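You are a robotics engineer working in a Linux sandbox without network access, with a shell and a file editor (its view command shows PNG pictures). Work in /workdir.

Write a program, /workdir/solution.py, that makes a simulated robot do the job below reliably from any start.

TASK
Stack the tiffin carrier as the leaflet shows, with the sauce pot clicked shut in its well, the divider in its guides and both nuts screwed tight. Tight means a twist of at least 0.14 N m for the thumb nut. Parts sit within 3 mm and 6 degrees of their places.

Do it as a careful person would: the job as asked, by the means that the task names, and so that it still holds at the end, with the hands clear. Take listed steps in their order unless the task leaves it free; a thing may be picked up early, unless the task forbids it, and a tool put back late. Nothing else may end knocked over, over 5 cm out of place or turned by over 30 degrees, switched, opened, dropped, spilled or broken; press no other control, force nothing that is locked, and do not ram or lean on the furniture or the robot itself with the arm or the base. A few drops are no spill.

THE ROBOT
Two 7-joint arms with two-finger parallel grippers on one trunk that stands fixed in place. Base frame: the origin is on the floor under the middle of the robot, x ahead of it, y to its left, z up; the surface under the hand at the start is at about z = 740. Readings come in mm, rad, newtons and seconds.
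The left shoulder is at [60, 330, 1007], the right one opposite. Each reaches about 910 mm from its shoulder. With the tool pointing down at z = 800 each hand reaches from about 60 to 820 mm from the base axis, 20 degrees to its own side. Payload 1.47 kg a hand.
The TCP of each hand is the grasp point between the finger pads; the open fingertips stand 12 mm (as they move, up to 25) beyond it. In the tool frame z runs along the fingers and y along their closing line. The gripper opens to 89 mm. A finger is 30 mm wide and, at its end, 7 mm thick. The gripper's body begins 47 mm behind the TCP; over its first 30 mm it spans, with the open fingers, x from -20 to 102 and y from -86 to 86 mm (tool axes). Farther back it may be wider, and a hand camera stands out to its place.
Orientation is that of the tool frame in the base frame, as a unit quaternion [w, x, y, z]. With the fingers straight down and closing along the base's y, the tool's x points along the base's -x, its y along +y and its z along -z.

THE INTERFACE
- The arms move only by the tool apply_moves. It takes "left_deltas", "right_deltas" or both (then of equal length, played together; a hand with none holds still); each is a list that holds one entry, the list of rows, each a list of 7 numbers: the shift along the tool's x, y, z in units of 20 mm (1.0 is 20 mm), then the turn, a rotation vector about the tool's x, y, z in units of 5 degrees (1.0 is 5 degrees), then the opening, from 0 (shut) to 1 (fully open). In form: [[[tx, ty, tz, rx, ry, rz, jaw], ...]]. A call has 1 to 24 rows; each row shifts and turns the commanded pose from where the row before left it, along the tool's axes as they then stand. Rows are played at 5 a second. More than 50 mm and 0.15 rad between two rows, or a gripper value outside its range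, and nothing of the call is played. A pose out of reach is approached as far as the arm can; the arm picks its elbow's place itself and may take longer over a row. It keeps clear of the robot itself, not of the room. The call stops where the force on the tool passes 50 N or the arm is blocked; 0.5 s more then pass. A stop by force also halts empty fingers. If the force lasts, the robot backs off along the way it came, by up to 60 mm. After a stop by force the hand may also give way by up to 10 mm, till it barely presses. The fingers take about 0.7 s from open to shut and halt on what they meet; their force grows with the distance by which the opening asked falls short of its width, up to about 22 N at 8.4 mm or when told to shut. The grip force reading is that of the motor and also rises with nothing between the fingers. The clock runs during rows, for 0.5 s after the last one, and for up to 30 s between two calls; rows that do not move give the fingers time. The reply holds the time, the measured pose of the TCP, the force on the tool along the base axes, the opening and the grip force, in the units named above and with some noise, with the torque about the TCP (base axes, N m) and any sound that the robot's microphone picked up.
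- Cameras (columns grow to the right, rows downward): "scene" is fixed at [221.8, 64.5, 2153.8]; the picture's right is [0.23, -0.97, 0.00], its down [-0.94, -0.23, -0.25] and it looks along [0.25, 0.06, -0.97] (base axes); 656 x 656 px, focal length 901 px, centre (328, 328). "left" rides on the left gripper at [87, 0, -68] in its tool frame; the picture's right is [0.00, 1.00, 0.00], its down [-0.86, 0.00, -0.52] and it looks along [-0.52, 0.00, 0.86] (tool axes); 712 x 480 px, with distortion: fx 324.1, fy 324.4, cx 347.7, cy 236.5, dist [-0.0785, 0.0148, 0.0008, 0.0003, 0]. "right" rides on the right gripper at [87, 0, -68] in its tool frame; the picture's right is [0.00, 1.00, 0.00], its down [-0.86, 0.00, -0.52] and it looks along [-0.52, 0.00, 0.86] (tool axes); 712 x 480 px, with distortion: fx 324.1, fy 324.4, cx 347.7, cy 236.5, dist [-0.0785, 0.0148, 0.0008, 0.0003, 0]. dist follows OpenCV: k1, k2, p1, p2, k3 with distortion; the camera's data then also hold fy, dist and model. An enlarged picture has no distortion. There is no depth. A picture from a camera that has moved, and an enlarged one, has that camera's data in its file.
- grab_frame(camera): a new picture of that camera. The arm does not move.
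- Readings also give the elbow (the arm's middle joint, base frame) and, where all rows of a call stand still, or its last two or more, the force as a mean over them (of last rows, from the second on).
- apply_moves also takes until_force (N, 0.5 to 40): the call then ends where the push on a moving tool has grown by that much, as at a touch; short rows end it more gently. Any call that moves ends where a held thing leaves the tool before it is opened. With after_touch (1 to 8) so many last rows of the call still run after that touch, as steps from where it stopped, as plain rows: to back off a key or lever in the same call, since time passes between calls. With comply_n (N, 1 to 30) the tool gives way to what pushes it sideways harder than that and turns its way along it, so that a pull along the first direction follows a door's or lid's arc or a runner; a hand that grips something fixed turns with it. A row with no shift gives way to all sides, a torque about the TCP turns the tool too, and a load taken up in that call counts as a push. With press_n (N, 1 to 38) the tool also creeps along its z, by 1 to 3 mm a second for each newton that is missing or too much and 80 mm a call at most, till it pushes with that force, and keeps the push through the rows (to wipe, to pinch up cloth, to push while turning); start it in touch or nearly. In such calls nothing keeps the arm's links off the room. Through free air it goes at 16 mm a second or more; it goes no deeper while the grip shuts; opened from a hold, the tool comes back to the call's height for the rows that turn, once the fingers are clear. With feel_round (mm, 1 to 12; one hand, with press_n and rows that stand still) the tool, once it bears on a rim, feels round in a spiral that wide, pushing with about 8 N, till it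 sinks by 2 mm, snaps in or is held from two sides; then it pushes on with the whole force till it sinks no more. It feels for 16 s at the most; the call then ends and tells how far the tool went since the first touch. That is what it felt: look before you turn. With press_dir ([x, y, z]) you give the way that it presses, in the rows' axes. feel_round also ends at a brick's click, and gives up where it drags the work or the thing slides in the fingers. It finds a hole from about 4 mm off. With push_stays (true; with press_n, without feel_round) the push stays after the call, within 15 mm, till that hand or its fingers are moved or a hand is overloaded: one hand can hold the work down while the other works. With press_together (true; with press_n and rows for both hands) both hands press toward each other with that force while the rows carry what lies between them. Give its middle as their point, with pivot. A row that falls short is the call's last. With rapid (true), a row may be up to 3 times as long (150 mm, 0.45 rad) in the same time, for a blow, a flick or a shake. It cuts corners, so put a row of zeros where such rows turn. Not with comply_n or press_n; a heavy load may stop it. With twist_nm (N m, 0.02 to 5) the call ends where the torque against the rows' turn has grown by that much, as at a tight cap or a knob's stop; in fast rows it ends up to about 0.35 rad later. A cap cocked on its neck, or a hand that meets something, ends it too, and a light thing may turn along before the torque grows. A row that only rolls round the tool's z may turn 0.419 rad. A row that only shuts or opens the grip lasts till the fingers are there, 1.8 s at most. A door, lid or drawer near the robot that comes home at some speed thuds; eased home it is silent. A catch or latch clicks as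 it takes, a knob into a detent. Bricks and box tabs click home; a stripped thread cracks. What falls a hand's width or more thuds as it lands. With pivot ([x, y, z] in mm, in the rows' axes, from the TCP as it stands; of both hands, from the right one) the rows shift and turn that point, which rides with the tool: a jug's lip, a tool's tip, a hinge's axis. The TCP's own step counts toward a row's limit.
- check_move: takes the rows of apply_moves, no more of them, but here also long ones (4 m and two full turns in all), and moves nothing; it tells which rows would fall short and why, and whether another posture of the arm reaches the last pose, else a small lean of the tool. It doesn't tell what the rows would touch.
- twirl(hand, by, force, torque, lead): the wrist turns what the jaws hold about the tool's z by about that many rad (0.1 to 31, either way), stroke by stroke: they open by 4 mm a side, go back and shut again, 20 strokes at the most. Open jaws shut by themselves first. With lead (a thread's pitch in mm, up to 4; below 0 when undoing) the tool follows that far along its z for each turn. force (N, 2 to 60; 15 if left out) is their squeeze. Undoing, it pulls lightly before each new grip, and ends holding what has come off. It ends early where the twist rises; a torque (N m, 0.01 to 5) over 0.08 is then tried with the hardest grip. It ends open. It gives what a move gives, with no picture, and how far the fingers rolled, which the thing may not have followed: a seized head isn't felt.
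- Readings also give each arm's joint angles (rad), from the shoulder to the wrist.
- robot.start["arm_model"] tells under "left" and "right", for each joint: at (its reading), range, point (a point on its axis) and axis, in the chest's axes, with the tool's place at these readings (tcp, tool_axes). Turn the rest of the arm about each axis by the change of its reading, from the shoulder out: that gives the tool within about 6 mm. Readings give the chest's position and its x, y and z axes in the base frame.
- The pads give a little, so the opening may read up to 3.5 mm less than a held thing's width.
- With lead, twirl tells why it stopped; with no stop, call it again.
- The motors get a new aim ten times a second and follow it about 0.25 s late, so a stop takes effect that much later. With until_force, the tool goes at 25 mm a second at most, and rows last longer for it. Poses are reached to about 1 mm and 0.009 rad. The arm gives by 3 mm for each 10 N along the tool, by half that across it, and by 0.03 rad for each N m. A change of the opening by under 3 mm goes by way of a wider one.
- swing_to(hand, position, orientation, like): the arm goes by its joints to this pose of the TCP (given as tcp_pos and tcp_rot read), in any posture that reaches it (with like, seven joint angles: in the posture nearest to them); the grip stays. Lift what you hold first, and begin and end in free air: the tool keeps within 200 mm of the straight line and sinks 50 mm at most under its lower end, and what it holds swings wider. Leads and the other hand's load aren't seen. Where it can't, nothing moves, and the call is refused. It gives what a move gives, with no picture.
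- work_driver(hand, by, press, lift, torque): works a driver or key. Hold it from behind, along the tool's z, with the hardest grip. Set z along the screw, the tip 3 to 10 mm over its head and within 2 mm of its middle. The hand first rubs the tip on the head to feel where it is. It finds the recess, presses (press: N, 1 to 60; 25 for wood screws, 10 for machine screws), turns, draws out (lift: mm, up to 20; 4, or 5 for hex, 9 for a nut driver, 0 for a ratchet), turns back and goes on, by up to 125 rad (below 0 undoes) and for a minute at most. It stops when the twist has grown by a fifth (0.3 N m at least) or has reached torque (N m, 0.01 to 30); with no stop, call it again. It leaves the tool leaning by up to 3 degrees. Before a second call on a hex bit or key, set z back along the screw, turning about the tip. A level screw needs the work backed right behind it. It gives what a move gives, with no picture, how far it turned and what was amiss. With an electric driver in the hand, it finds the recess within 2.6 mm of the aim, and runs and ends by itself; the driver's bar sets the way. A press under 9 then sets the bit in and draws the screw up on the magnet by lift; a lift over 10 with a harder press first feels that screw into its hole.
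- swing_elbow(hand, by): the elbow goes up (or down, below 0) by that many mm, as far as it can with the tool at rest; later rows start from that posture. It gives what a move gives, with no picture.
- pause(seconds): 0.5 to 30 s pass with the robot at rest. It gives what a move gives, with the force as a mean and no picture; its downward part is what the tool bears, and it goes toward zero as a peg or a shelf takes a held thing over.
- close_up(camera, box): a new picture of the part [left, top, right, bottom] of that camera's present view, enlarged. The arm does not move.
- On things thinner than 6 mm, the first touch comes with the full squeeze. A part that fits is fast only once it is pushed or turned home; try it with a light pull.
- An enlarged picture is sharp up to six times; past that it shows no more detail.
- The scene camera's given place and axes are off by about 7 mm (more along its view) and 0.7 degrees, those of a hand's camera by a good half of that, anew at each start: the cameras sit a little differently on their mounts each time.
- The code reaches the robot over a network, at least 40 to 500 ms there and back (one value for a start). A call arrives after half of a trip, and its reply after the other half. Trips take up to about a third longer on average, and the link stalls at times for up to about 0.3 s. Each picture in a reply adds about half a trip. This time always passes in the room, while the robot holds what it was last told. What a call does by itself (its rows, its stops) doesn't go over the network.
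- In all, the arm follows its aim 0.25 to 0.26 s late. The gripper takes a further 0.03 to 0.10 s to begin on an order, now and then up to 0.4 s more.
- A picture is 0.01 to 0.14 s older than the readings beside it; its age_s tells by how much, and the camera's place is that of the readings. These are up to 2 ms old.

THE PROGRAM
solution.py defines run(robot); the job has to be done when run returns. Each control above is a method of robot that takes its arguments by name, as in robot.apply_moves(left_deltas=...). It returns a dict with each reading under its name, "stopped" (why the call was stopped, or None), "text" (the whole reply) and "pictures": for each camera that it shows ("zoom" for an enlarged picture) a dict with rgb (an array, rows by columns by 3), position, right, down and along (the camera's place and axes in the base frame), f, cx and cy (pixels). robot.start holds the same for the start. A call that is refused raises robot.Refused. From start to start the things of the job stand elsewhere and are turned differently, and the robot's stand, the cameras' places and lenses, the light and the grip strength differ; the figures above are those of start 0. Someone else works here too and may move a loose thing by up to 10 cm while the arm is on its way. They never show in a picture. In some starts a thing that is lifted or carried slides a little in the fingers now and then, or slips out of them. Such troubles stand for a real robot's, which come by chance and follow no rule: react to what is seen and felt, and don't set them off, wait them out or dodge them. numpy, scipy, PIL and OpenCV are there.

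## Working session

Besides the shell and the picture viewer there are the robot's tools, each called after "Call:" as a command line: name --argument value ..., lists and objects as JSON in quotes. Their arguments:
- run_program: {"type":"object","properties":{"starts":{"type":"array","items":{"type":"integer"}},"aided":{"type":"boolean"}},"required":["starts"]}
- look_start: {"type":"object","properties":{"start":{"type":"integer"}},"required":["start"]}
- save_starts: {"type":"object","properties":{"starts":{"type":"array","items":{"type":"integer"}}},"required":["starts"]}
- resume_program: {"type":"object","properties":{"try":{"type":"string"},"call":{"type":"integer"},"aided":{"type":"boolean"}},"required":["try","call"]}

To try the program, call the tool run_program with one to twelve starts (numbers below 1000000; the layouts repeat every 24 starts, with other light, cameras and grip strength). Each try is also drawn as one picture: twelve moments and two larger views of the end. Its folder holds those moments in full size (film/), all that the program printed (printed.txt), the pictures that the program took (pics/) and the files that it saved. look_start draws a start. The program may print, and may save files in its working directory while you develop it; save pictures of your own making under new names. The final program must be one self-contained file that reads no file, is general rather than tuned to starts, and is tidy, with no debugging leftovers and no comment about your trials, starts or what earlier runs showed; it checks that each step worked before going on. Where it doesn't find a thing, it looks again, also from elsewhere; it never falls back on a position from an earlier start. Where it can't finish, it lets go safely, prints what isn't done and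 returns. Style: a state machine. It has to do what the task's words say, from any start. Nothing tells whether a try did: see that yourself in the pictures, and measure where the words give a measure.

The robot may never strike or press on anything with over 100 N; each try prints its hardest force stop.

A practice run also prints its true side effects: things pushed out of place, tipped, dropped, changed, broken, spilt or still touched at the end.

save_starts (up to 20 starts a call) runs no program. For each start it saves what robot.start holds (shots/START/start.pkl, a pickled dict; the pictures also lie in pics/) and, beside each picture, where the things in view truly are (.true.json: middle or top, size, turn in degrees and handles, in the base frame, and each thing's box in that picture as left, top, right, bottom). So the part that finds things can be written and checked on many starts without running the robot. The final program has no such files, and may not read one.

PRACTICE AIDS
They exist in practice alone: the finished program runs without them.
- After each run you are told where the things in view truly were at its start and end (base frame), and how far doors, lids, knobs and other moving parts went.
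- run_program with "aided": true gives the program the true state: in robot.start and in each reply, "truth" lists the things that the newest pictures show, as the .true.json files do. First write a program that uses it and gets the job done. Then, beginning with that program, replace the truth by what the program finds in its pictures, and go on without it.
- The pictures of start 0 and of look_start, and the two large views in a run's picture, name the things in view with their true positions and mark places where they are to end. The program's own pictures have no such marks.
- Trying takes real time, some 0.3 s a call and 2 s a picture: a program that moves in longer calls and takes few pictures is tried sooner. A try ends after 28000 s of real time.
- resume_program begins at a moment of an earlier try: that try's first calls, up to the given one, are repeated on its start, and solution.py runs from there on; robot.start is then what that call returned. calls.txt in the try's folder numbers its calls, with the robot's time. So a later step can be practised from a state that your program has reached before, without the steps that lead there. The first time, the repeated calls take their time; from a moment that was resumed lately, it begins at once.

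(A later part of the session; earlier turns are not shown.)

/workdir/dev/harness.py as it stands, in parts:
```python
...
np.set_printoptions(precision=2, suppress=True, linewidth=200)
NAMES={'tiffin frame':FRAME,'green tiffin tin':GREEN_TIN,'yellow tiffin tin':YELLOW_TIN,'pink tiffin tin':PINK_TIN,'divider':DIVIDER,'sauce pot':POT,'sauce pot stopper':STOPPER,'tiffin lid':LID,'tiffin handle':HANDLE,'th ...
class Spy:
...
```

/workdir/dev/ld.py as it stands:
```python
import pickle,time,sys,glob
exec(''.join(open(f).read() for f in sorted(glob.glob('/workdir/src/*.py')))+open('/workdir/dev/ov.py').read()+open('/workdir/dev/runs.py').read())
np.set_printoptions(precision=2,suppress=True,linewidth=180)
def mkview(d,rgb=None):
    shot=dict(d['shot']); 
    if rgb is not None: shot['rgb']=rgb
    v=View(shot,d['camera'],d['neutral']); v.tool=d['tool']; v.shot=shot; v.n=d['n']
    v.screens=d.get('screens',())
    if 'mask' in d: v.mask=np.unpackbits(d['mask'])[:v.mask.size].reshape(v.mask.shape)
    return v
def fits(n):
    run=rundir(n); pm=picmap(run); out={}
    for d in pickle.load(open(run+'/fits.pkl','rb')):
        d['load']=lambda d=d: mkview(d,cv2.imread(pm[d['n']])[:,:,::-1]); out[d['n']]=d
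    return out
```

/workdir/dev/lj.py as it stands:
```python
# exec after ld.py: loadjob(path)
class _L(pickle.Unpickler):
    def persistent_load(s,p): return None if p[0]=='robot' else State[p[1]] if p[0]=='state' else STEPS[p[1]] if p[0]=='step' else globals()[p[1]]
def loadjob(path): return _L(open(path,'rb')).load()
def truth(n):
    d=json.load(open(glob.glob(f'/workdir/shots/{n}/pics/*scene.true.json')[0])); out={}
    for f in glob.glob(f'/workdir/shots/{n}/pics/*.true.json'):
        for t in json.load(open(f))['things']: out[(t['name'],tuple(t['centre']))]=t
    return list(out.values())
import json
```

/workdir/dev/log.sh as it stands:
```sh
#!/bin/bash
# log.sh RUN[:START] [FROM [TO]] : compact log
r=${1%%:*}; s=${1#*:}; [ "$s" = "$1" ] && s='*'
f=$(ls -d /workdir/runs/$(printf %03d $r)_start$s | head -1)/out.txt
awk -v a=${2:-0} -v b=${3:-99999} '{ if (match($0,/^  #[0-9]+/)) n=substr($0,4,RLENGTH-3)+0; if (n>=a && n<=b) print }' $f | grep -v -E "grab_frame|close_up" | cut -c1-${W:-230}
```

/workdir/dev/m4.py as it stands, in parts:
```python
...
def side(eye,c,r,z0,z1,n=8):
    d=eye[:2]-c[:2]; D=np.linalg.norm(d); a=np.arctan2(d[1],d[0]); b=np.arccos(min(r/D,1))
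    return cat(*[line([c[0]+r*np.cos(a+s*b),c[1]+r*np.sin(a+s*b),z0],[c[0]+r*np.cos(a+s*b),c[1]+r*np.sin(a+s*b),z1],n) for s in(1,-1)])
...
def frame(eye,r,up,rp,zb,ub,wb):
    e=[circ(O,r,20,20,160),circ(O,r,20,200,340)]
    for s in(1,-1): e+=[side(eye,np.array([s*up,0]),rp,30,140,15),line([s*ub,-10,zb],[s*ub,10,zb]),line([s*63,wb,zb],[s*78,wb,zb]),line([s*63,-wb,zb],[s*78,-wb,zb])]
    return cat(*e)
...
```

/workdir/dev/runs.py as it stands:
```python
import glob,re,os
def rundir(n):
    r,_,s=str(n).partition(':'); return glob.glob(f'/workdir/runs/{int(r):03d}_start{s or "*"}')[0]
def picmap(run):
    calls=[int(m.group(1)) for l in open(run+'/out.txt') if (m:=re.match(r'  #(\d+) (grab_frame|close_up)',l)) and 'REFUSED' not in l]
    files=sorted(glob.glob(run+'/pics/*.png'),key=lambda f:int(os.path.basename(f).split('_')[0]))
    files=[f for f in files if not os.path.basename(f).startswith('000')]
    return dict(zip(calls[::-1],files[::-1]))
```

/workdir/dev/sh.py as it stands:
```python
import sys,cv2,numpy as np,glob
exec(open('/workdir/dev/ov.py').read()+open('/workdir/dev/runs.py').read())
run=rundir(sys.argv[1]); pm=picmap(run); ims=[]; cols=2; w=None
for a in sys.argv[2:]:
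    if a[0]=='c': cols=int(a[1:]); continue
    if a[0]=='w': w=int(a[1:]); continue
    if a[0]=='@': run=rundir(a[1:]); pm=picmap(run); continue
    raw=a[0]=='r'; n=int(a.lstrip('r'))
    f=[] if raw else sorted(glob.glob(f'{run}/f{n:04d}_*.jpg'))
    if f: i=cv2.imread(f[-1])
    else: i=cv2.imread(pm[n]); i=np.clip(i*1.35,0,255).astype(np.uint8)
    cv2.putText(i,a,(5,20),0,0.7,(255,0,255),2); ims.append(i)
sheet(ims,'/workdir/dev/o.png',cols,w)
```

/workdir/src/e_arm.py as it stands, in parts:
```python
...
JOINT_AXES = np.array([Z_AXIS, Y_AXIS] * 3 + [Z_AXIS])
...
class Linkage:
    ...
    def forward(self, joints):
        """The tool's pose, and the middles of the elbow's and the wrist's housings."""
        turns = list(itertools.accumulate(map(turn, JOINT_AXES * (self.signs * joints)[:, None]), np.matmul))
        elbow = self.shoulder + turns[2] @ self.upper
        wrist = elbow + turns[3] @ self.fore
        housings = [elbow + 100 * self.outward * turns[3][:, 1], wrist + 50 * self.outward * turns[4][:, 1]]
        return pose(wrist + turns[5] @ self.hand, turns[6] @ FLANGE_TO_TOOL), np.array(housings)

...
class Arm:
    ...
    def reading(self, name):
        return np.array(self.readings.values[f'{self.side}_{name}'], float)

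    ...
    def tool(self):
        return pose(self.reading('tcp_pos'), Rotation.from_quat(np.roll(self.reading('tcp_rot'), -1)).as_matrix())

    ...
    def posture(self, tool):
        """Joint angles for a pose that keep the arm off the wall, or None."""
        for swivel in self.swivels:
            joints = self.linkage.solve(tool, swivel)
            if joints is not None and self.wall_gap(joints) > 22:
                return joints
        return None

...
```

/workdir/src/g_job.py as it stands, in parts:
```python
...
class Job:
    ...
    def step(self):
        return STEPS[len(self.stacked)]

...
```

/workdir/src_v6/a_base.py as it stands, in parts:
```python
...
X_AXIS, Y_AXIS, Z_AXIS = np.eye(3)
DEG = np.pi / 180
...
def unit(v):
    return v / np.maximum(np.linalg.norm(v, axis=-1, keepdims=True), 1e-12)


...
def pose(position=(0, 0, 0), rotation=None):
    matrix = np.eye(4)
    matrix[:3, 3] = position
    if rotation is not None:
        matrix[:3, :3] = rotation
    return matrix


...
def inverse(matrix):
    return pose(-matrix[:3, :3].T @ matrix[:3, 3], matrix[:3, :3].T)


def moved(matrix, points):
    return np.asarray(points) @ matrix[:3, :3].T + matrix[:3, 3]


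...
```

```bash
cd /workdir && sed -n 744,748p runs/025_start74/calls.txt | cut -c1-200; cat > dev/t30.py <<'E'
exec(open('/workdir/dev/ld.py').read()+open('/workdir/dev/lj.py').read())
def fr(L,q):
    turns=list(itertools.accumulate(map(turn,JOINT_AXES*(L.signs*q)[:,None]),np.matmul))
    elbow=L.shoulder+turns[2]@L.upper; wrist=elbow+turns[3]@L.fore
    return turns,elbow,wrist
for n in (714,747,772):
    job=loadjob(f'runs/025_start74/s{n}.pkl'); a=job.left; L=a.linkage; q=a.reading('joint angles')
    turns,e,w=fr(L,q)
    print(n,'q',q,'elbow',e,a.reading('elbow'),'wrist',w,'tool',a.tool[:3,3],L.forward(q)[0][:3,3])
    print(' planned',a.posture(a.tool))
    print(' upper',L.upper,'fore',L.fore,'hand',L.hand,'signs',L.signs)
    print(' link5 axes\n',turns[4])
    P5=pose(w,turns[4]); P6=pose(w,turns[5])
    for k,p in job.stacked[-2:]:
        for x,r,top in k.bulk:
            pt=moved(p,[x,0,top]); print('  ',k.name,pt,'in link5',moved(inverse(P5),pt))
    for x in (-69,69):
        pt=moved(job.frame,[x,0,184]); print('   post',pt,'in link5',moved(inverse(P5),pt))
E
python3 dev/t30.py
```

```text
744 1022.2 s close_up
745 1023.4 s apply_moves
746 1025.3 s apply_moves
747 1026.7 s apply_moves
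748 1027.8 s pause
714 q [ 0.85  1.07 -0.59  1.29  0.3   0.28  0.43] elbow [ 266.1   140.5  1108.36] [ 266.9  139.4 1108.1] wrist [573.31  51.33 963.28] tool [785.2  20.8 818.6] [785.66  20.32 819.53]
 planned [ 1.03  1.25 -0.93  1.23  0.94  0.42  0.09]
 upper [ 52.46   0.03 293.  ] fore [-77.57  -0.05 342.58] hand [-75.92   0.04 246.89] signs [-1.  1. -1.  1. -1.  1. -1.]
 link5 axes
 [[-0.49  0.32  0.81]
 [ 0.4   0.91 -0.11]
 [-0.77  0.27 -0.57]]
   handle [633.73  97.8  899.  ] in link5 [38.73 44.   80.66]
   handle [626.9  119.76 899.  ] in link5 [50.86 61.82 72.65]
   handle [620.07 141.72 938.  ] in link5 [32.8  90.17 42.32]
   handle [613.23 163.69 938.  ] in link5 [ 44.94 107.98  34.31]
   handle [606.4  185.65 938.  ] in link5 [ 57.08 125.8   26.29]
   handle [599.57 207.61 899.  ] in link5 [ 99.41 133.09  40.61]
   handle [592.74 229.57 899.  ] in link5 [111.55 150.91  32.59]
   nut [630.14  95.88 916.66] in link5 [26.05 45.88 67.85]
   post [633.    97.36 924.  ] in link5 [19.56 50.11 65.8 ]
   post [591.73 229.05 924.  ] in link5 [ 92.47 156.87  17.53]
747 q [ 0.57  1.28 -0.53  0.83  0.44  0.61  0.23] elbow [ 321.31  193.42 1048.13] [ 321.1  194.  1049.3] wrist [649.97 101.82 964.66] tool [840.4  81.5 791.9] [840.25  81.85 791.12]
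 planned [ 0.58  1.28 -0.55  0.83  0.47  0.61  0.22]
 upper [ 52.46   0.03 293.  ] fore [-77.57  -0.05 342.58] hand [-75.92   0.04 246.89] signs [-1.  1. -1.  1. -1.  1. -1.]
 link5 axes
 [[-0.39  0.2   0.9 ]
 [ 0.17  0.98 -0.14]
 [-0.9   0.1  -0.42]]
   handle [634.   97.4 899. ] in link5 [ 64.77 -14.22  13.72]
   handle [627.16 119.36 899.  ] in link5 [71.3   5.84  4.57]
   handle [620.32 141.32 938.  ] in link5 [ 42.64  29.93 -20.89]
   handle [613.48 163.28 938.  ] in link5 [ 49.17  50.   -30.04]
   handle [606.64 185.24 938.  ] in link5 [ 55.7   70.06 -39.18]
   handle [599.8 207.2 899. ] in link5 [ 97.43  86.11 -32.02]
   handle [592.96 229.16 899.  ] in link5 [103.96 106.17 -41.17]
   nut [630.4   95.48 916.66] in link5 [ 49.92 -14.99   3.36]
   post [633.26  96.96 924.  ] in link5 [ 42.42 -12.22   2.66]
   post [591.95 228.63 924.  ] in link5 [ 81.7  108.04 -52.46]
772 q [ 0.65  0.96 -0.53  1.33  1.27  0.47 -1.1 ] elbow [ 288.1   190.67 1138.3 ] [ 289.8  193.3 1137.7] wrist [ 610.28  146.56 1005.52] tool [804.2 113.2 838.4] [804.44 113.26 838.45]
 planned [ 0.71  0.99 -0.64  1.33  1.37  0.53 -1.12]
 upper [ 52.46   0.03 293.  ] fore [-77.57  -0.05 342.58] hand [-75.92   0.04 246.89] signs [-1.  1. -1.  1. -1.  1. -1.]
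 link5 axes
 [[-0.41 -0.36  0.83]
 [-0.68  0.74 -0.01]
 [-0.61 -0.57 -0.55]]
   handle [631.92  98.66 899.  ] in link5 [88.29 17.67 77.46]
   handle [624.98 120.59 899.  ] in link5 [76.31 36.33 71.36]
   handle [618.03 142.52 938.  ] in link5 [40.61 32.73 43.75]
   handle [611.09 164.44 938.  ] in link5 [28.63 51.4  37.65]
   handle [604.15 186.37 938.  ] in link5 [16.65 70.06 31.55]
   handle [597.21 208.3  899.  ] in link5 [ 28.4  110.98  46.95]
   handle [590.26 230.22 899.  ] in link5 [ 16.42 129.64  40.85]
   nut [628.33  96.72 916.66] in link5 [80.35  7.47 64.76]
   post [631.19  98.22 924.  ] in link5 [73.69  3.34 63.07]
   post [589.26 229.69 924.  ] in link5 [  1.98 115.35  26.23]
```

```bash
cd /workdir && cat dev/mv.py; python3 dev/mv.py 13 14 15 16 17 18 19 20 21 22 23 24 25 2>&1 | cut -c1-200 | tail -50; grep -h "PICK .* lean [1-9]" runs/02[2-5]_start*/out.txt | awk '{print $2,$4}' | sort | uniq -c
```

```text
# things that stood elsewhere at their first pick than at the start of that layout
import re,glob,json,sys,numpy as np
ORDER=['green tiffin tin','sauce pot','sauce pot stopper','yellow tiffin tin','divider','pink tiffin tin','tiffin lid','tiffin handle','thumb nut','thumb nut']
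def truth(n):
    t={}
    for f in glob.glob(f'shots/{n%24}/**/*.true.json',recursive=True):
        j=json.load(open(f)); j=j['things'] if isinstance(j,dict) else j
        for o in j: t.setdefault(o['name'],set()).add(tuple((o.get('centre') or o.get('middle') or o.get('top'))[:2]))
    return t
for d in sorted(sum((glob.glob(f'runs/{r}*') for r in sys.argv[1:]),[])):
    n=int(d.split('start')[1]); t=truth(n); step=None; fits=[]; out=[]
    for l in open(d+'/out.txt'):
        m=re.match(r'== (\w+) step (\d+)',l)
        if m: st,step=m.group(1),int(m.group(2))
        if l.startswith('!! TROUBLE') and ('pick' in l or 'find' in l or 'moved' in l or 'where it was' in l or 'calib' in l): out.append(f'T{step}:'+l[17:70].strip())
        m=re.match(r' FIT (?:fit_level|measure) \w+ #(\d+) at \[\s*(\S+)\s+(\S+)',l)
        if m and st=='state_pick' and step not in fits:
            fits.append(step); p=np.array([float(m.group(2)),float(m.group(3))]); c=t.get(ORDER[step])
            if c:
                e=min(np.linalg.norm(p-q) for q in c)
                if e>12: out.append(f'{ORDER[step]} off {e:.0f}')
    print(d[5:],out)
     13 left 10
      1 left 12
      2 left 2
      9 left 20
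      1 left 21
      3 left 30
      1 left 31
      3 left 40
      1 left 9
     10 right 10
      6 right 20
      8 right 30
      2 right 50
```

```bash
cd /workdir && cat > dev/t31.py <<'E'
exec(open('/workdir/dev/ld.py').read()+open('/workdir/dev/lj.py').read())
import re,os
B=np.array([(0,0,0,45),(0,45,0,42),(0,45,-60,42),(0,25,-120,45),(0,0,-180,48),(0,0,-250,48)],float)
def fr(L,q):
    turns=list(itertools.accumulate(map(turn,JOINT_AXES*(L.signs*q)[:,None]),np.matmul))
    elbow=L.shoulder+turns[2]@L.upper; wrist=elbow+turns[3]@L.fore
    return turns,elbow,wrist
def gap(job,a,q,dz=0):
    turns,e,w=fr(a.linkage,q); P=pose(w,turns[4]); pts=moved(P,B[:,:3]*[1,a.linkage.outward,1]); x,y,z=pts.T; z=z+dz
    g=[np.hypot(np.maximum(np.hypot(x-px,y-py)-r,0),np.maximum(z-top,0))-B[:,3] for px,py,r,top in job.room.pillars]
    return np.min(g)
def swivel(L,q):
    turns,e,w=fr(L,q); ray=unit(w-L.shoulder); up=unit(Z_AXIS-ray[2]*ray); b=e-L.shoulder
    return np.arctan2(-(b@np.cross(up,ray))*L.outward,b@up)/DEG
for f in sorted(glob.glob('runs/02[0-5]_start*/out.txt')):
    d=os.path.dirname(f); prev=''
    for l in open(f):
        if l.startswith('=='):
            st=l.split()[1]; n=l.split()[5]
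            if prev=='state_pick' and st in('state_align','state_set_down'):
                try: job=loadjob(f'{d}/s{n}.pkl')
                except Exception as e: prev=st; continue
                a=job.arm; q=a.reading('joint angles'); g=gap(job,a,q,-25); lean=np.arccos(-a.tool[2,2])/DEG
                if g<40 or lean>25:
                    p=a.posture(a.tool)
                    print(d[5:],n,a.side[0],job.step.kind.name,job.place[:2,3].round(),'frame',job.frame[:2,3].round(),f'lean {lean:.0f} gap {g:.0f} swivel {swivel(a.linkage,q):.0f} q5 {q[4]:.2f} q6 {q[5]:.2f} | planned',None if p is None else f'{gap(job,a,p,-25):.0f} sw {swivel(a.linkage,p):.0f} q5 {p[4]:.2f}')
            prev=st
E
python3 dev/t31.py
```

```text
020_start37 545 l nut [792. 107.] frame [572. 204.] lean 20 gap 15 swivel 26 q5 0.59 q6 0.76 | planned 15 sw 30 q5 0.69
020_start40 310 l divider [772.  65.] frame [644. 143.] lean 30 gap 17 swivel 25 q5 1.03 q6 1.17 | planned 17 sw 30 q5 1.11
020_start48 173 l sauce pot [784.  88.] frame [605. 175.] lean 20 gap 16 swivel 29 q5 0.52 q6 0.77 | planned 17 sw 30 q5 0.53
020_start49 406 l lid [751.   0.] frame [640. 176.] lean 20 gap 17 swivel 25 q5 0.63 q6 0.77 | planned 18 sw 30 q5 0.74
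020_start50 524 r handle [ 836. -162.] frame [613. 161.] lean 30 gap 242 swivel 2 q5 -0.18 q6 0.48 | planned 245 sw 0 q5 -0.24
020_start51 492 r handle [ 846. -211.] frame [614. 142.] lean 30 gap 235 swivel 3 q5 -0.41 q6 0.73 | planned 236 sw -0 q5 -0.49
020_start52 563 l nut [814. 239.] frame [637. 221.] lean 20 gap 3 swivel 26 q5 0.70 q6 0.77 | planned 4 sw 30 q5 0.79
020_start53 448 r handle [ 894. -119.] frame [631. 140.] lean 50 gap 175 swivel 8 q5 -0.75 q6 0.35 | planned 180 sw -0 q5 -0.93
020_start53 519 l nut [722.  44.] frame [630. 140.] lean 10 gap 26 swivel 29 q5 0.71 q6 1.15 | planned 26 sw 30 q5 0.74
020_start54 481 r handle [ 840. -186.] frame [594. 154.] lean 30 gap 265 swivel -0 q5 -0.06 q6 0.45 | planned 265 sw 0 q5 -0.06
020_start55 274 l stopper [750. 128.] frame [622. 235.] lean 10 gap 40 swivel 26 q5 0.56 q6 0.94 | planned 39 sw 30 q5 0.64
020_start55 392 l divider [726. 252.] frame [623. 235.] lean 30 gap 76 swivel 28 q5 1.01 q6 1.45 | planned 76 sw 30 q5 1.03
020_start57 514 r handle [ 859. -190.] frame [575. 162.] lean 30 gap 256 swivel 3 q5 -0.35 q6 0.73 | planned 259 sw 0 q5 -0.41
021_start48 174 l sauce pot [785.  88.] frame [605. 175.] lean 20 gap 16 swivel 28 q5 0.48 q6 0.76 | planned 17 sw 30 q5 0.53
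021_start49 439 l lid [751.  -0.] frame [641. 175.] lean 20 gap 16 swivel 25 q5 0.65 q6 0.76 | planned 18 sw 30 q5 0.75
024_start56 470 r handle [ 868. -212.] frame [634. 153.] lean 30 gap 264 swivel 3 q5 -0.19 q6 0.61 | planned 266 sw -0 q5 -0.26
024_start58 538 r handle [ 848. -121.] frame [643. 169.] lean 30 gap 209 swivel 3 q5 -0.18 q6 0.59 | planned 211 sw 0 q5 -0.25
024_start59 283 l stopper [819. 146.] frame [652. 140.] lean 20 gap 15 swivel 26 q5 0.60 q6 0.82 | planned 14 sw 30 q5 0.68
024_start59 572 r handle [ 854. -163.] frame [652. 140.] lean 30 gap 236 swivel -2 q5 0.05 q6 0.53 | planned 234 sw -0 q5 0.09
024_start60 473 r handle [ 877. -172.] frame [618. 122.] lean 50 gap 289 swivel -6 q5 0.91 q6 0.69 | planned 288 sw 0 q5 1.02
024_start68 311 l divider [755. 139.] frame [645. 113.] lean 31 gap 68 swivel 25 q5 1.03 q6 1.26 | planned 67 sw 30 q5 1.12
024_start69 870 l nut [488. 118.] frame [583. 135.] lean 40 gap 185 swivel 37 q5 -0.18 q6 0.23 | planned 218 sw 70 q5 1.15
025_start72 170 l sauce pot [785.  88.] frame [605. 175.] lean 20 gap 17 swivel 28 q5 0.49 q6 0.77 | planned 17 sw 30 q5 0.53
025_start73 440 l lid [751.  -1.] frame [642. 175.] lean 20 gap 18 swivel 25 q5 0.61 q6 0.76 | planned 19 sw 30 q5 0.71
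025_start74 469 r handle [ 836. -162.] frame [613. 162.] lean 30 gap 244 swivel 2 q5 -0.17 q6 0.48 | planned 246 sw -0 q5 -0.22
025_start75 485 r handle [ 846. -211.] frame [614. 142.] lean 30 gap 234 swivel 4 q5 -0.41 q6 0.74 | planned 235 sw 0 q5 -0.49
025_start76 573 l nut [814. 238.] frame [637. 220.] lean 20 gap 4 swivel 25 q5 0.68 q6 0.76 | planned 5 sw 30 q5 0.78
025_start77 450 r handle [ 894. -120.] frame [631. 140.] lean 50 gap 172 swivel 9 q5 -0.73 q6 0.35 | planned 176 sw 0 q5 -0.93
025_start77 521 l nut [722.  44.] frame [631. 140.] lean 10 gap 26 swivel 29 q5 0.72 q6 1.15 | planned 27 sw 30 q5 0.74
025_start78 454 r handle [ 840. -185.] frame [593. 155.] lean 30 gap 266 swivel 0 q5 -0.05 q6 0.45 | planned 266 sw -0 q5 -0.06
025_start79 248 l stopper [750. 128.] frame [622. 235.] lean 10 gap 39 swivel 26 q5 0.56 q6 0.94 | planned 39 sw 30 q5 0.64
025_start79 405 l divider [726. 252.] frame [623. 235.] lean 30 gap 77 swivel 27 q5 0.98 q6 1.44 | planned 77 sw 30 q5 1.03
025_start80 597 r handle [ 868. -212.] frame [634. 153.] lean 30 gap 261 swivel 4 q5 -0.19 q6 0.62 | planned 264 sw -0 q5 -0.27
025_start81 717 r handle [ 859. -190.] frame [576. 162.] lean 30 gap 259 swivel 2 q5 -0.36 q6 0.74 | planned 259 sw -0 q5 -0.41
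025_start85 491 l nut [793. 107.] frame [572. 205.] lean 20 gap 14 swivel 26 q5 0.60 q6 0.75 | planned 15 sw 30 q5 0.69
025_start88 303 l divider [772.  64.] frame [645. 143.] lean 30 gap 17 swivel 26 q5 1.04 q6 1.17 | planned 17 sw 30 q5 1.11/workdir/dev/t31.py:23: RuntimeWarning: invalid value encountered in arccos
  a=job.arm; q=a.reading('joint angles'); g=gap(job,a,q,-25); lean=np.arccos(-a.tool[2,2])/DEG
```

```bash
cd /workdir && for d in runs/*_start2 runs/*_start26 runs/*_start50 runs/025_start74; do [ -f $d/out.txt ] && { echo $d; grep -h "PICK [lr]" $d/out.txt | tail -5; }; done 2>/dev/null | cut -c1-130 | tail -30; python3 dev/mv.py 014 016 017 018 019 020 021 022 023 024 025 2>&1 | grep -v "\[\]" | cut -c1-200
```

```text
runs/012_start2
runs/020_start50
 PICK left lean 0 skew 0 at [324.9  -35.62 788.95] heading -74 gap 181.2 relay None
 PICK left lean 0 skew 0 at [622.21 -44.28 773.69] heading -15 gap 51.8 relay None
 PICK right lean 30 skew 0 at [ 831.34 -161.52  793.41] heading 1 gap 42.3 relay [600. -40.]
 PICK left lean 0 skew 0 at [599.7  -39.99 789.3 ] heading 0 gap 57.9 relay None
 PICK left lean 0 skew 0 at [444.42 217.28 772.16] heading 15 gap 25.7 relay None
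runs/022_start50
runs/025_start74
 PICK left lean 0 skew 0 at [600.22 -38.72 789.3 ] heading 0 gap 59.3 relay None
 PICK left lean 0 skew 0 at [444.   217.08 772.16] heading 15 gap 25.8 relay None
 PICK left lean 40 skew 0 at [819.85  20.7  775.92] heading 0 gap 17.2 relay [640.  20.]
 PICK left lean 30 skew 0 at [836.89  89.96 776.29] heading 0 gap 9.0 relay [640.  20.]
 PICK left lean 40 skew 0 at [833.54  94.55 775.92] heading -30 gap 1.5 relay [640.  20.]
014_start12 ['thumb nut off 253', 'T9:pick the right arm refused a move: it found no way th', 'T9:pick the right arm refused a move: it found no way th', 'T9:pick the right arm refused a move: it foun
016_start21 ['T0:pick the fingers closed to 0.0 mm on the green tin']
016_start23 ['T6:pick the lid is no longer where it was']
016_start28 ['T3:pick the yellow tin is no longer where it was']
016_start37 ['T0:calibrate the right arm refused a move: it found no w', 'T0:calibrate the right arm refused a move: it found no w', 'T0:calibrate the right arm refused a move: it found no w', 'T0:cal
016_start40 ['T4:pick the divider does not sit in the fingers as plann', 'T5:enter the pink tin does not find its way in', 'T5:enter the pink tin does not find its way in']
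018_start19 ['green tiffin tin off 352']
019_start1 ['green tiffin tin off 411']
019_start23 ['green tiffin tin off 138']
020_start37 ['T5:pick the pink tin is no longer where it was']
020_start48 ['T3:pick the fingers met something beside the yellow tin']
020_start50 ['T2:pick the fingers closed to 0.0 mm on the stopper']
020_start55 ['T1:pick the sauce pot is no longer where it was']
020_start57 ['T8:pick the fingers closed to 0.0 mm on the nut']
021_start49 ['T3:pick the fingers closed to 0.0 mm on the yellow tin']
024_start68 ['T7:pick the handle is no longer where it was']
024_start69 ['T1:pick the fingers closed to 0.0 mm on the sauce pot']
025_start72 ['T3:enter the yellow tin does not find its way in']
025_start74 ['T9:pick the nut is no longer where it was', 'T9:pick the fingers closed to 0.0 mm on the nut', 'T9:pick the left hand was stopped: stopped in row 9 (lef', 'T9:find_part the nut is out of
025_start79 ['T7:pick the handle is no longer where it was']
025_start81 ['T3:find_part the yellow tin is nowhere to be seen', 'T3:find_part the yellow tin is nowhere to be seen', 'T3:find_part the yellow tin is nowhere to be seen', 'T3:find_part the yellow tin
```

```bash
cd /workdir && python3 - <<'E'
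exec(open('/workdir/dev/ld.py').read()+open('/workdir/dev/lj.py').read())
for n in range(24):
    t=truth(n); f=[x for x in t if x['name']=='tiffin frame'][0]
    print(n,'frame',np.round(f['centre'][:2]),round(f['yaw']),' '.join(f"{x['name'].replace('tiffin ','').replace('thumb ','').replace('sauce pot stopper','stopper')}{tuple(int(v) for v in x['centre'][:2])}" for x in t if x['centre'][0]>715 and any(k in x['name'] for k in('tin','nut','pot','lid','divider')) and 'holder' not in x['name'] and 'handle' not in x['name']))
E
```

```text
0 frame [605. 175.] -86 yellow tin(774, 336) sauce pot(785, 88)
1 frame [641. 175.] -97 yellow tin(736, 388) divider(766, 188) lid(751, 0)
2 frame [613. 161.] -72 yellow tin(756, 397) divider(761, 140) sauce pot(745, 232) nut(830, 21)
3 frame [614. 142.] -103 yellow tin(742, 349) divider(744, 185)
4 frame [637. 221.] -83 yellow tin(716, 453) divider(755, 252) nut(814, 239)
5 frame [630. 140.] -90 divider(790, 133) lid(723, -59) nut(722, 44) nut(763, 224)
6 frame [593. 154.] -92 yellow tin(726, 354) divider(718, 83) lid(727, -63)
7 frame [622. 235.] 89 yellow tin(763, 450) divider(726, 251) stopper(750, 128)
8 frame [634. 153.] -93 yellow tin(755, 386) divider(755, 126)
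9 frame [576. 162.] 78 yellow tin(759, 419) divider(762, 206) lid(746, -54)
10 frame [641. 170.] -85 yellow tin(728, 381) divider(774, 171)
11 frame [652. 140.] -85 yellow tin(730, 324) divider(755, 191) stopper(819, 146)
12 frame [618. 121.] -78 yellow tin(742, 377) divider(797, 128)
13 frame [572. 206.] 179 yellow tin(758, 424) divider(743, 193) nut(792, 107)
14 frame [609. 136.] -93 yellow tin(756, 362) divider(754, 86)
15 frame [628. 163.] -91 yellow tin(758, 357) divider(784, 160)
16 frame [644. 143.] -98 yellow tin(741, 335) divider(772, 64)
17 frame [620. 125.] -62 yellow tin(778, 356) divider(773, 126) lid(727, -51) stopper(772, 208)
18 frame [615. 145.] -95 divider(756, 171)
19 frame [613. 256.] -88 yellow tin(746, 465) divider(755, 250) lid(729, 56) nut(751, 331)
20 frame [645. 115.] -94 yellow tin(746, 357) divider(755, 138) lid(777, -51)
21 frame [584. 133.] -89 yellow tin(755, 371) divider(748, 111) lid(751, -49) nut(720, 208)
22 frame [593. 159.] -89 yellow tin(722, 378) divider(729, 235)
23 frame [639. 145.] 92 divider(763, 167) lid(717, -44)
```

```bash
cd /workdir && cat > dev/t32.py <<'E'
import re,glob,numpy as np
for f in sorted(glob.glob('runs/0[12]*_start*/out.txt')):
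    last=None; pend=None; st=''
    for l in open(f):
        if l.startswith('=='): st=l.split()[1]
        m=re.match(r' FIT fit_level (\w+) #(\d+) at \[\s*(\S+)\s+(\S+).*yaw (\S+).*agree (\S+)',l)
        if m and st=='state_find_part' and float(m[6])>0.55: last=(m[1],np.array([float(m[3]),float(m[4])]),float(m[5]))
        if l.startswith('== state_pick') and pend is not None:
            d=last[1]-pend[1]
            if np.linalg.norm(d)>15: print(f[5:-8],pend[0],pend[1].round(),'->',last[1].round(),d.round(),round(np.linalg.norm(d)),'dyaw',round(last[2]-pend[2]), 'L',round(np.hypot(*(pend[1]-[60,330]))),round(np.hypot(*(last[1]-[60,330]))))
            pend=None
        if l.startswith('!! TROUBLE state_pick'): pend=last
E
python3 dev/t32.py; W=190 dev/log.sh 25:81 255 345 | grep -v -E "apply1 |pause" | cut -c1-190
```

```text
020_start37 tin_edges [385.  33.] -> [344. -18.] [-42. -51.] 66 dyaw 1 L 440 449
020_start48 tin_edges [774. 336.] -> [732. 402.] [-42.  66.] 78 dyaw 5 L 714 676
020_start50 stopper_edges [426. 127.] -> [391. 209.] [-35.  82.] 89 dyaw 45 L 418 353
020_start55 pot_edges [490. 248.] -> [542. 310.] [52. 62.] 81 dyaw -90 L 438 482
020_start57 nut_edges [698. 271.] -> [785. 291.] [87. 21.] 90 dyaw 0 L 641 727
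021_start49 tin_edges [736. 388.] -> [680. 380.] [-56.  -8.] 57 dyaw 0 L 678 622
024_start68 handle_edges [559. -99.] -> [ 555. -154.] [ -4. -55.] 55 dyaw 0 L 658 692
024_start69 pot_edges [481. 240.] -> [571. 261.] [90. 21.] 93 dyaw 0 L 430 515
025_start74 nut_edges [829.  21.] -> [842.  90.] [13. 69.] 70 dyaw 0 L 829 818
025_start79 handle_edges [600. -41.] -> [646.  36.] [46. 77.] 89 dyaw 7 L 655 656
 FIT read_hold stopper_edges #256 at [575.45 161.19 937.21] yaw -146.6 tilt 2.6 moved [-0.08  0.02 -0.03] [-0.04  0.02 -0.  ] agree 0.95
 FIT read_hold stopper_edges #256 at [575.46 161.2  937.22] yaw -146.6 tilt 2.6 moved [-0.07  0.02 -0.02] [-0.04  0.03 -0.  ] agree 0.95
 FIT state_align pot_edges #257 at [576.72 162.15 752.  ] yaw 3.4 tilt 0.0 moved [-0.01  0.59  0.  ] [0. 0. 0.] agree 0.96
== state_enter step 2 call 258 real 572
  #259 382s apply12 l [576.6, 161.4, 816.3] w35.4 F[0.2, -0.2, 0.8] M[0.04, 0.0, 0.0]  
 FIT read_hold stopper_edges #261 at [575.42 160.95 784.  ] yaw -146.6 tilt 2.8 moved [-0.31 -0.02 -0.24] [-0.31 -0.14 -0.  ] agree 0.91
 FIT read_hold stopper_edges #261 at [575.25 160.9  783.89] yaw -146.6 tilt 2.7 moved [-0.47 -0.07 -0.36] [-0.2  -0.02 -0.  ] agree 0.95
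== state_seat step 2 call 261 real 578
   height 14.6 tilt 0.2 (state_seat)
  #263 389s apply24 l [577.6, 161.9, 802.5] w35.4 F[0.2, 0.2, 2.2] M[0.03, -0.03, 0.04] {'until_force': 14.0} heard: snap | stopped in row 23: TOUCH 
 FIT read_hold stopper_edges #265 at [575.65 161.56 769.44] yaw -146.6 tilt 2.8 moved [-0.45 -0.06 -0.3 ] [-0.31 -0.21 -0.  ] agree 1.00
 FIT read_hold stopper_edges #265 at [575.65 161.56 769.44] yaw -146.6 tilt 2.8 moved [-0.45 -0.06 -0.3 ] [-0.31 -0.22 -0.  ] agree 1.00
  #266 392s apply2 l [576.8, 162.2, 801.5] w43.5 F[-0.14, 0.17, 0.91] M[0.01, 0.0, -0.05]  
  #267 393s apply4 l [576.1, 162.5, 846.9] w43.5 F[0.5, 0.1, -0.2] M[0.01, 0.01, -0.03]  
== state_check step 2 call 267 real 593
  #268 394s apply2 l [575.8, 162.7, 871.1] w43.5 F[-0.2, -0.1, 0.4] M[-0.04, -0.03, 0.0]  
 FIT fit_level stopper_edges #270 at [576.7  162.28 770.7 ] yaw -146.6 tilt 0.0 moved [-0.02  0.13  0.  ] [0. 0. 0.] agree 0.88
== state_find_part step 3 call 270 real 596
  #271 398s apply7 l [576.3, 163.0, 1024.8] w43.5 F[0.0, 0.2, -0.2] M[0.03, 0.01, 0.03]  
  #272 399s apply2 l [576.2, 162.8, 1024.5] w88.9 F[0.32, 0.06, -0.08] M[-0.01, 0.0, 0.01]  
  #273 401s swing l [535.8, 179.4, 1025.5] w88.9 F[-0.6, -0.1, 0.0] M[0.0, 0.01, -0.01]  
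 SPOT #276 yellow tin: [577. 162.]
  #278 406s swing l [545.5, 352.4, 1025.8] w88.9 F[0.4, -1.3, -1.0] M[-0.01, 0.01, 0.01]  
 SPOT #281 yellow tin: 
  #283 411s swing l [580.6, 329.6, 1025.8] w88.9 F[0.6, 0.7, 0.7] M[0.01, 0.0, 0.06]  
 SPOT #286 yellow tin: 
  #288 416s swing l [485.4, 80.1, 1025.1] w88.9 F[-0.8, -0.3, -1.2] M[0.03, 0.02, -0.02]  
 SPOT #291 yellow tin: 
  #293 422s swing l [666.5, -63.5, 1024.7] w88.9 F[-0.3, 0.5, -0.5] M[0.0, 0.0, -0.02]  
 SPOT #296 yellow tin: 
  #298 427s swing l [701.0, 189.4, 1025.1] w88.9 F[-0.2, -0.1, 0.5] M[0.0, -0.01, 0.01]  
 SPOT #301 yellow tin: 
  #303 431s swing l [615.4, 224.4, 1024.7] w88.9 F[-0.9, 0.4, -0.2] M[0.04, 0.03, 0.0]  
  #304 432s swing l [530.3, 259.8, 1024.7] w88.9 F[0.9, -0.1, 0.0] M[-0.04, 0.0, 0.01]  
  #305 434s swing l [359.6, 330.3, 1024.9] w88.9 F[-0.7, -0.2, -0.1] M[-0.04, 0.0, -0.03]  
 SPOT #308 yellow tin: 
  #310 440s swing l [374.0, -28.4, 1025.1] w88.9 F[-0.2, -0.2, -0.1] M[0.04, -0.02, -0.02]  
 SPOT #313 yellow tin: 
!! TROUBLE state_find_part the yellow tin is nowhere to be seen
FIND_PART: the yellow tin is nowhere to be seen
== state_recover step 3 call 313 real 659
  #314 444s apply2 l [373.5, -29.6, 1016.3] w88.9 F[0.24, -0.01, 0.2] M[0.05, -0.02, 0.02]  
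== state_find_carrier step 3 call 315 real 661
  #316 446s swing l [538.5, 175.8, 1024.8] w88.9 F[-0.4, 0.3, -0.1] M[-0.03, 0.05, 0.0]  
 FIT fit_level carrier_edges #320 at [576.57 161.68 740.  ] yaw 78.4 tilt 0.0 moved [1.07 0.18 0.  ] [0.   0.   0.44] agree 0.84
== state_find_part step 3 call 320 real 668
  #322 451s swing l [535.1, 178.4, 1024.8] w88.9 F[1.0, 0.3, 0.8] M[-0.03, -0.01, 0.02]  
 SPOT #325 yellow tin: [577. 162.]
  #327 456s swing l [545.3, 353.0, 1025.0] w88.9 F[0.5, -0.5, -0.3] M[0.03, -0.01, 0.0]  
 SPOT #330 yellow tin: 
  #332 461s swing l [580.4, 329.7, 1025.5] w88.9 F[0.1, -0.7, 0.8] M[0.06, -0.02, 0.04]  
 SPOT #335 yellow tin: 
  #337 466s swing l [485.1, 79.8, 1025.0] w88.9 F[0.5, -0.3, 0.8] M[0.04, 0.02, -0.02]  
 SPOT #340 yellow tin: 
  #342 472s swing l [667.0, -63.1, 1024.9] w88.9 F[-1.2, 0.6, -0.2] M[-0.02, -0.01, 0.01]  
 SPOT #345 yellow tin: 
```

```bash
cd /workdir && grep -E "SPOT #[0-9]+ (yellow|green|pink)|TIN #|TROUBLE" runs/025_start81/out.txt | cut -c1-100 | awk '{printf "%s | ", $0} END{print ""}' | cut -c1-3500; python3 dev/sh.py 025:81 r281 r286 r301 r276 c2
```

```text
 SPOT #9 green tin: [580. 180.] [586. 356.] |  SPOT #12 green tin: [586. 356.] [568. 154.] |  SPOT #15 green tin:  |  SPOT #9 pink tin: [580. 180.] [586. 356.] [514. -58.] |  SPOT #12 pink tin: [568. 154.] [517. -58.] |  SPOT #15 pink tin: [517. -58.] |  SPOT #9 yellow tin: [580. 180.] [586. 356.] |  SPOT #12 yellow tin: [568. 154.] |  SPOT #15 yellow tin:  |  SPOT #25 green tin: [576. 182.] [585. 356.] |  TIN #31 green tin [0.4] |  SPOT #66 pink tin: [518. -60.] |  TIN #72 pink tin [0.5] |  SPOT #111 green tin: [578. 181.] [588. 355.] |  TIN #117 green tin [] |  SPOT #276 yellow tin: [577. 162.] |  SPOT #281 yellow tin:  |  SPOT #286 yellow tin:  |  SPOT #291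 yellow tin:  |  SPOT #296 yellow tin:  |  SPOT #301 yellow tin:  |  SPOT #308 yellow tin:  |  SPOT #313 yellow tin:  | !! TROUBLE state_find_part the yellow tin is nowhere to be seen |  SPOT #325 yellow tin: [577. 162.] |  SPOT #330 yellow tin:  |  SPOT #335 yellow tin:  |  SPOT #340 yellow tin:  |  SPOT #345 yellow tin:  |  SPOT #350 yellow tin:  |  SPOT #357 yellow tin:  |  SPOT #362 yellow tin:  | !! TROUBLE state_find_part the yellow tin is nowhere to be seen |  SPOT #374 yellow tin: [577. 162.] |  SPOT #379 yellow tin:  |  SPOT #384 yellow tin:  |  SPOT #389 yellow tin:  |  SPOT #394 yellow tin:  |  SPOT #399 yellow tin:  |  SPOT #406 yellow tin:  |  SPOT #411 yellow tin:  | !! TROUBLE state_find_part the yellow tin is nowhere to be seen |  SPOT #423 yellow tin: [576. 162.] |  SPOT #428 yellow tin:  |  SPOT #433 yellow tin:  |  SPOT #438 yellow tin:  |  SPOT #443 yellow tin:  |  SPOT #448 yellow tin:  |  SPOT #455 yellow tin:  |  SPOT #460 yellow tin:  | !! TROUBLE state_find_part the yellow tin is nowhere to be seen |  SPOT #472 yellow tin: [576. 162.] |  SPOT #477 yellow tin: [760. 420.] |  TIN #488 yellow tin [0.5] |  SPOT #572 pink tin: [518. -60.] |  TIN #578 pink tin [0.5] | 
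```

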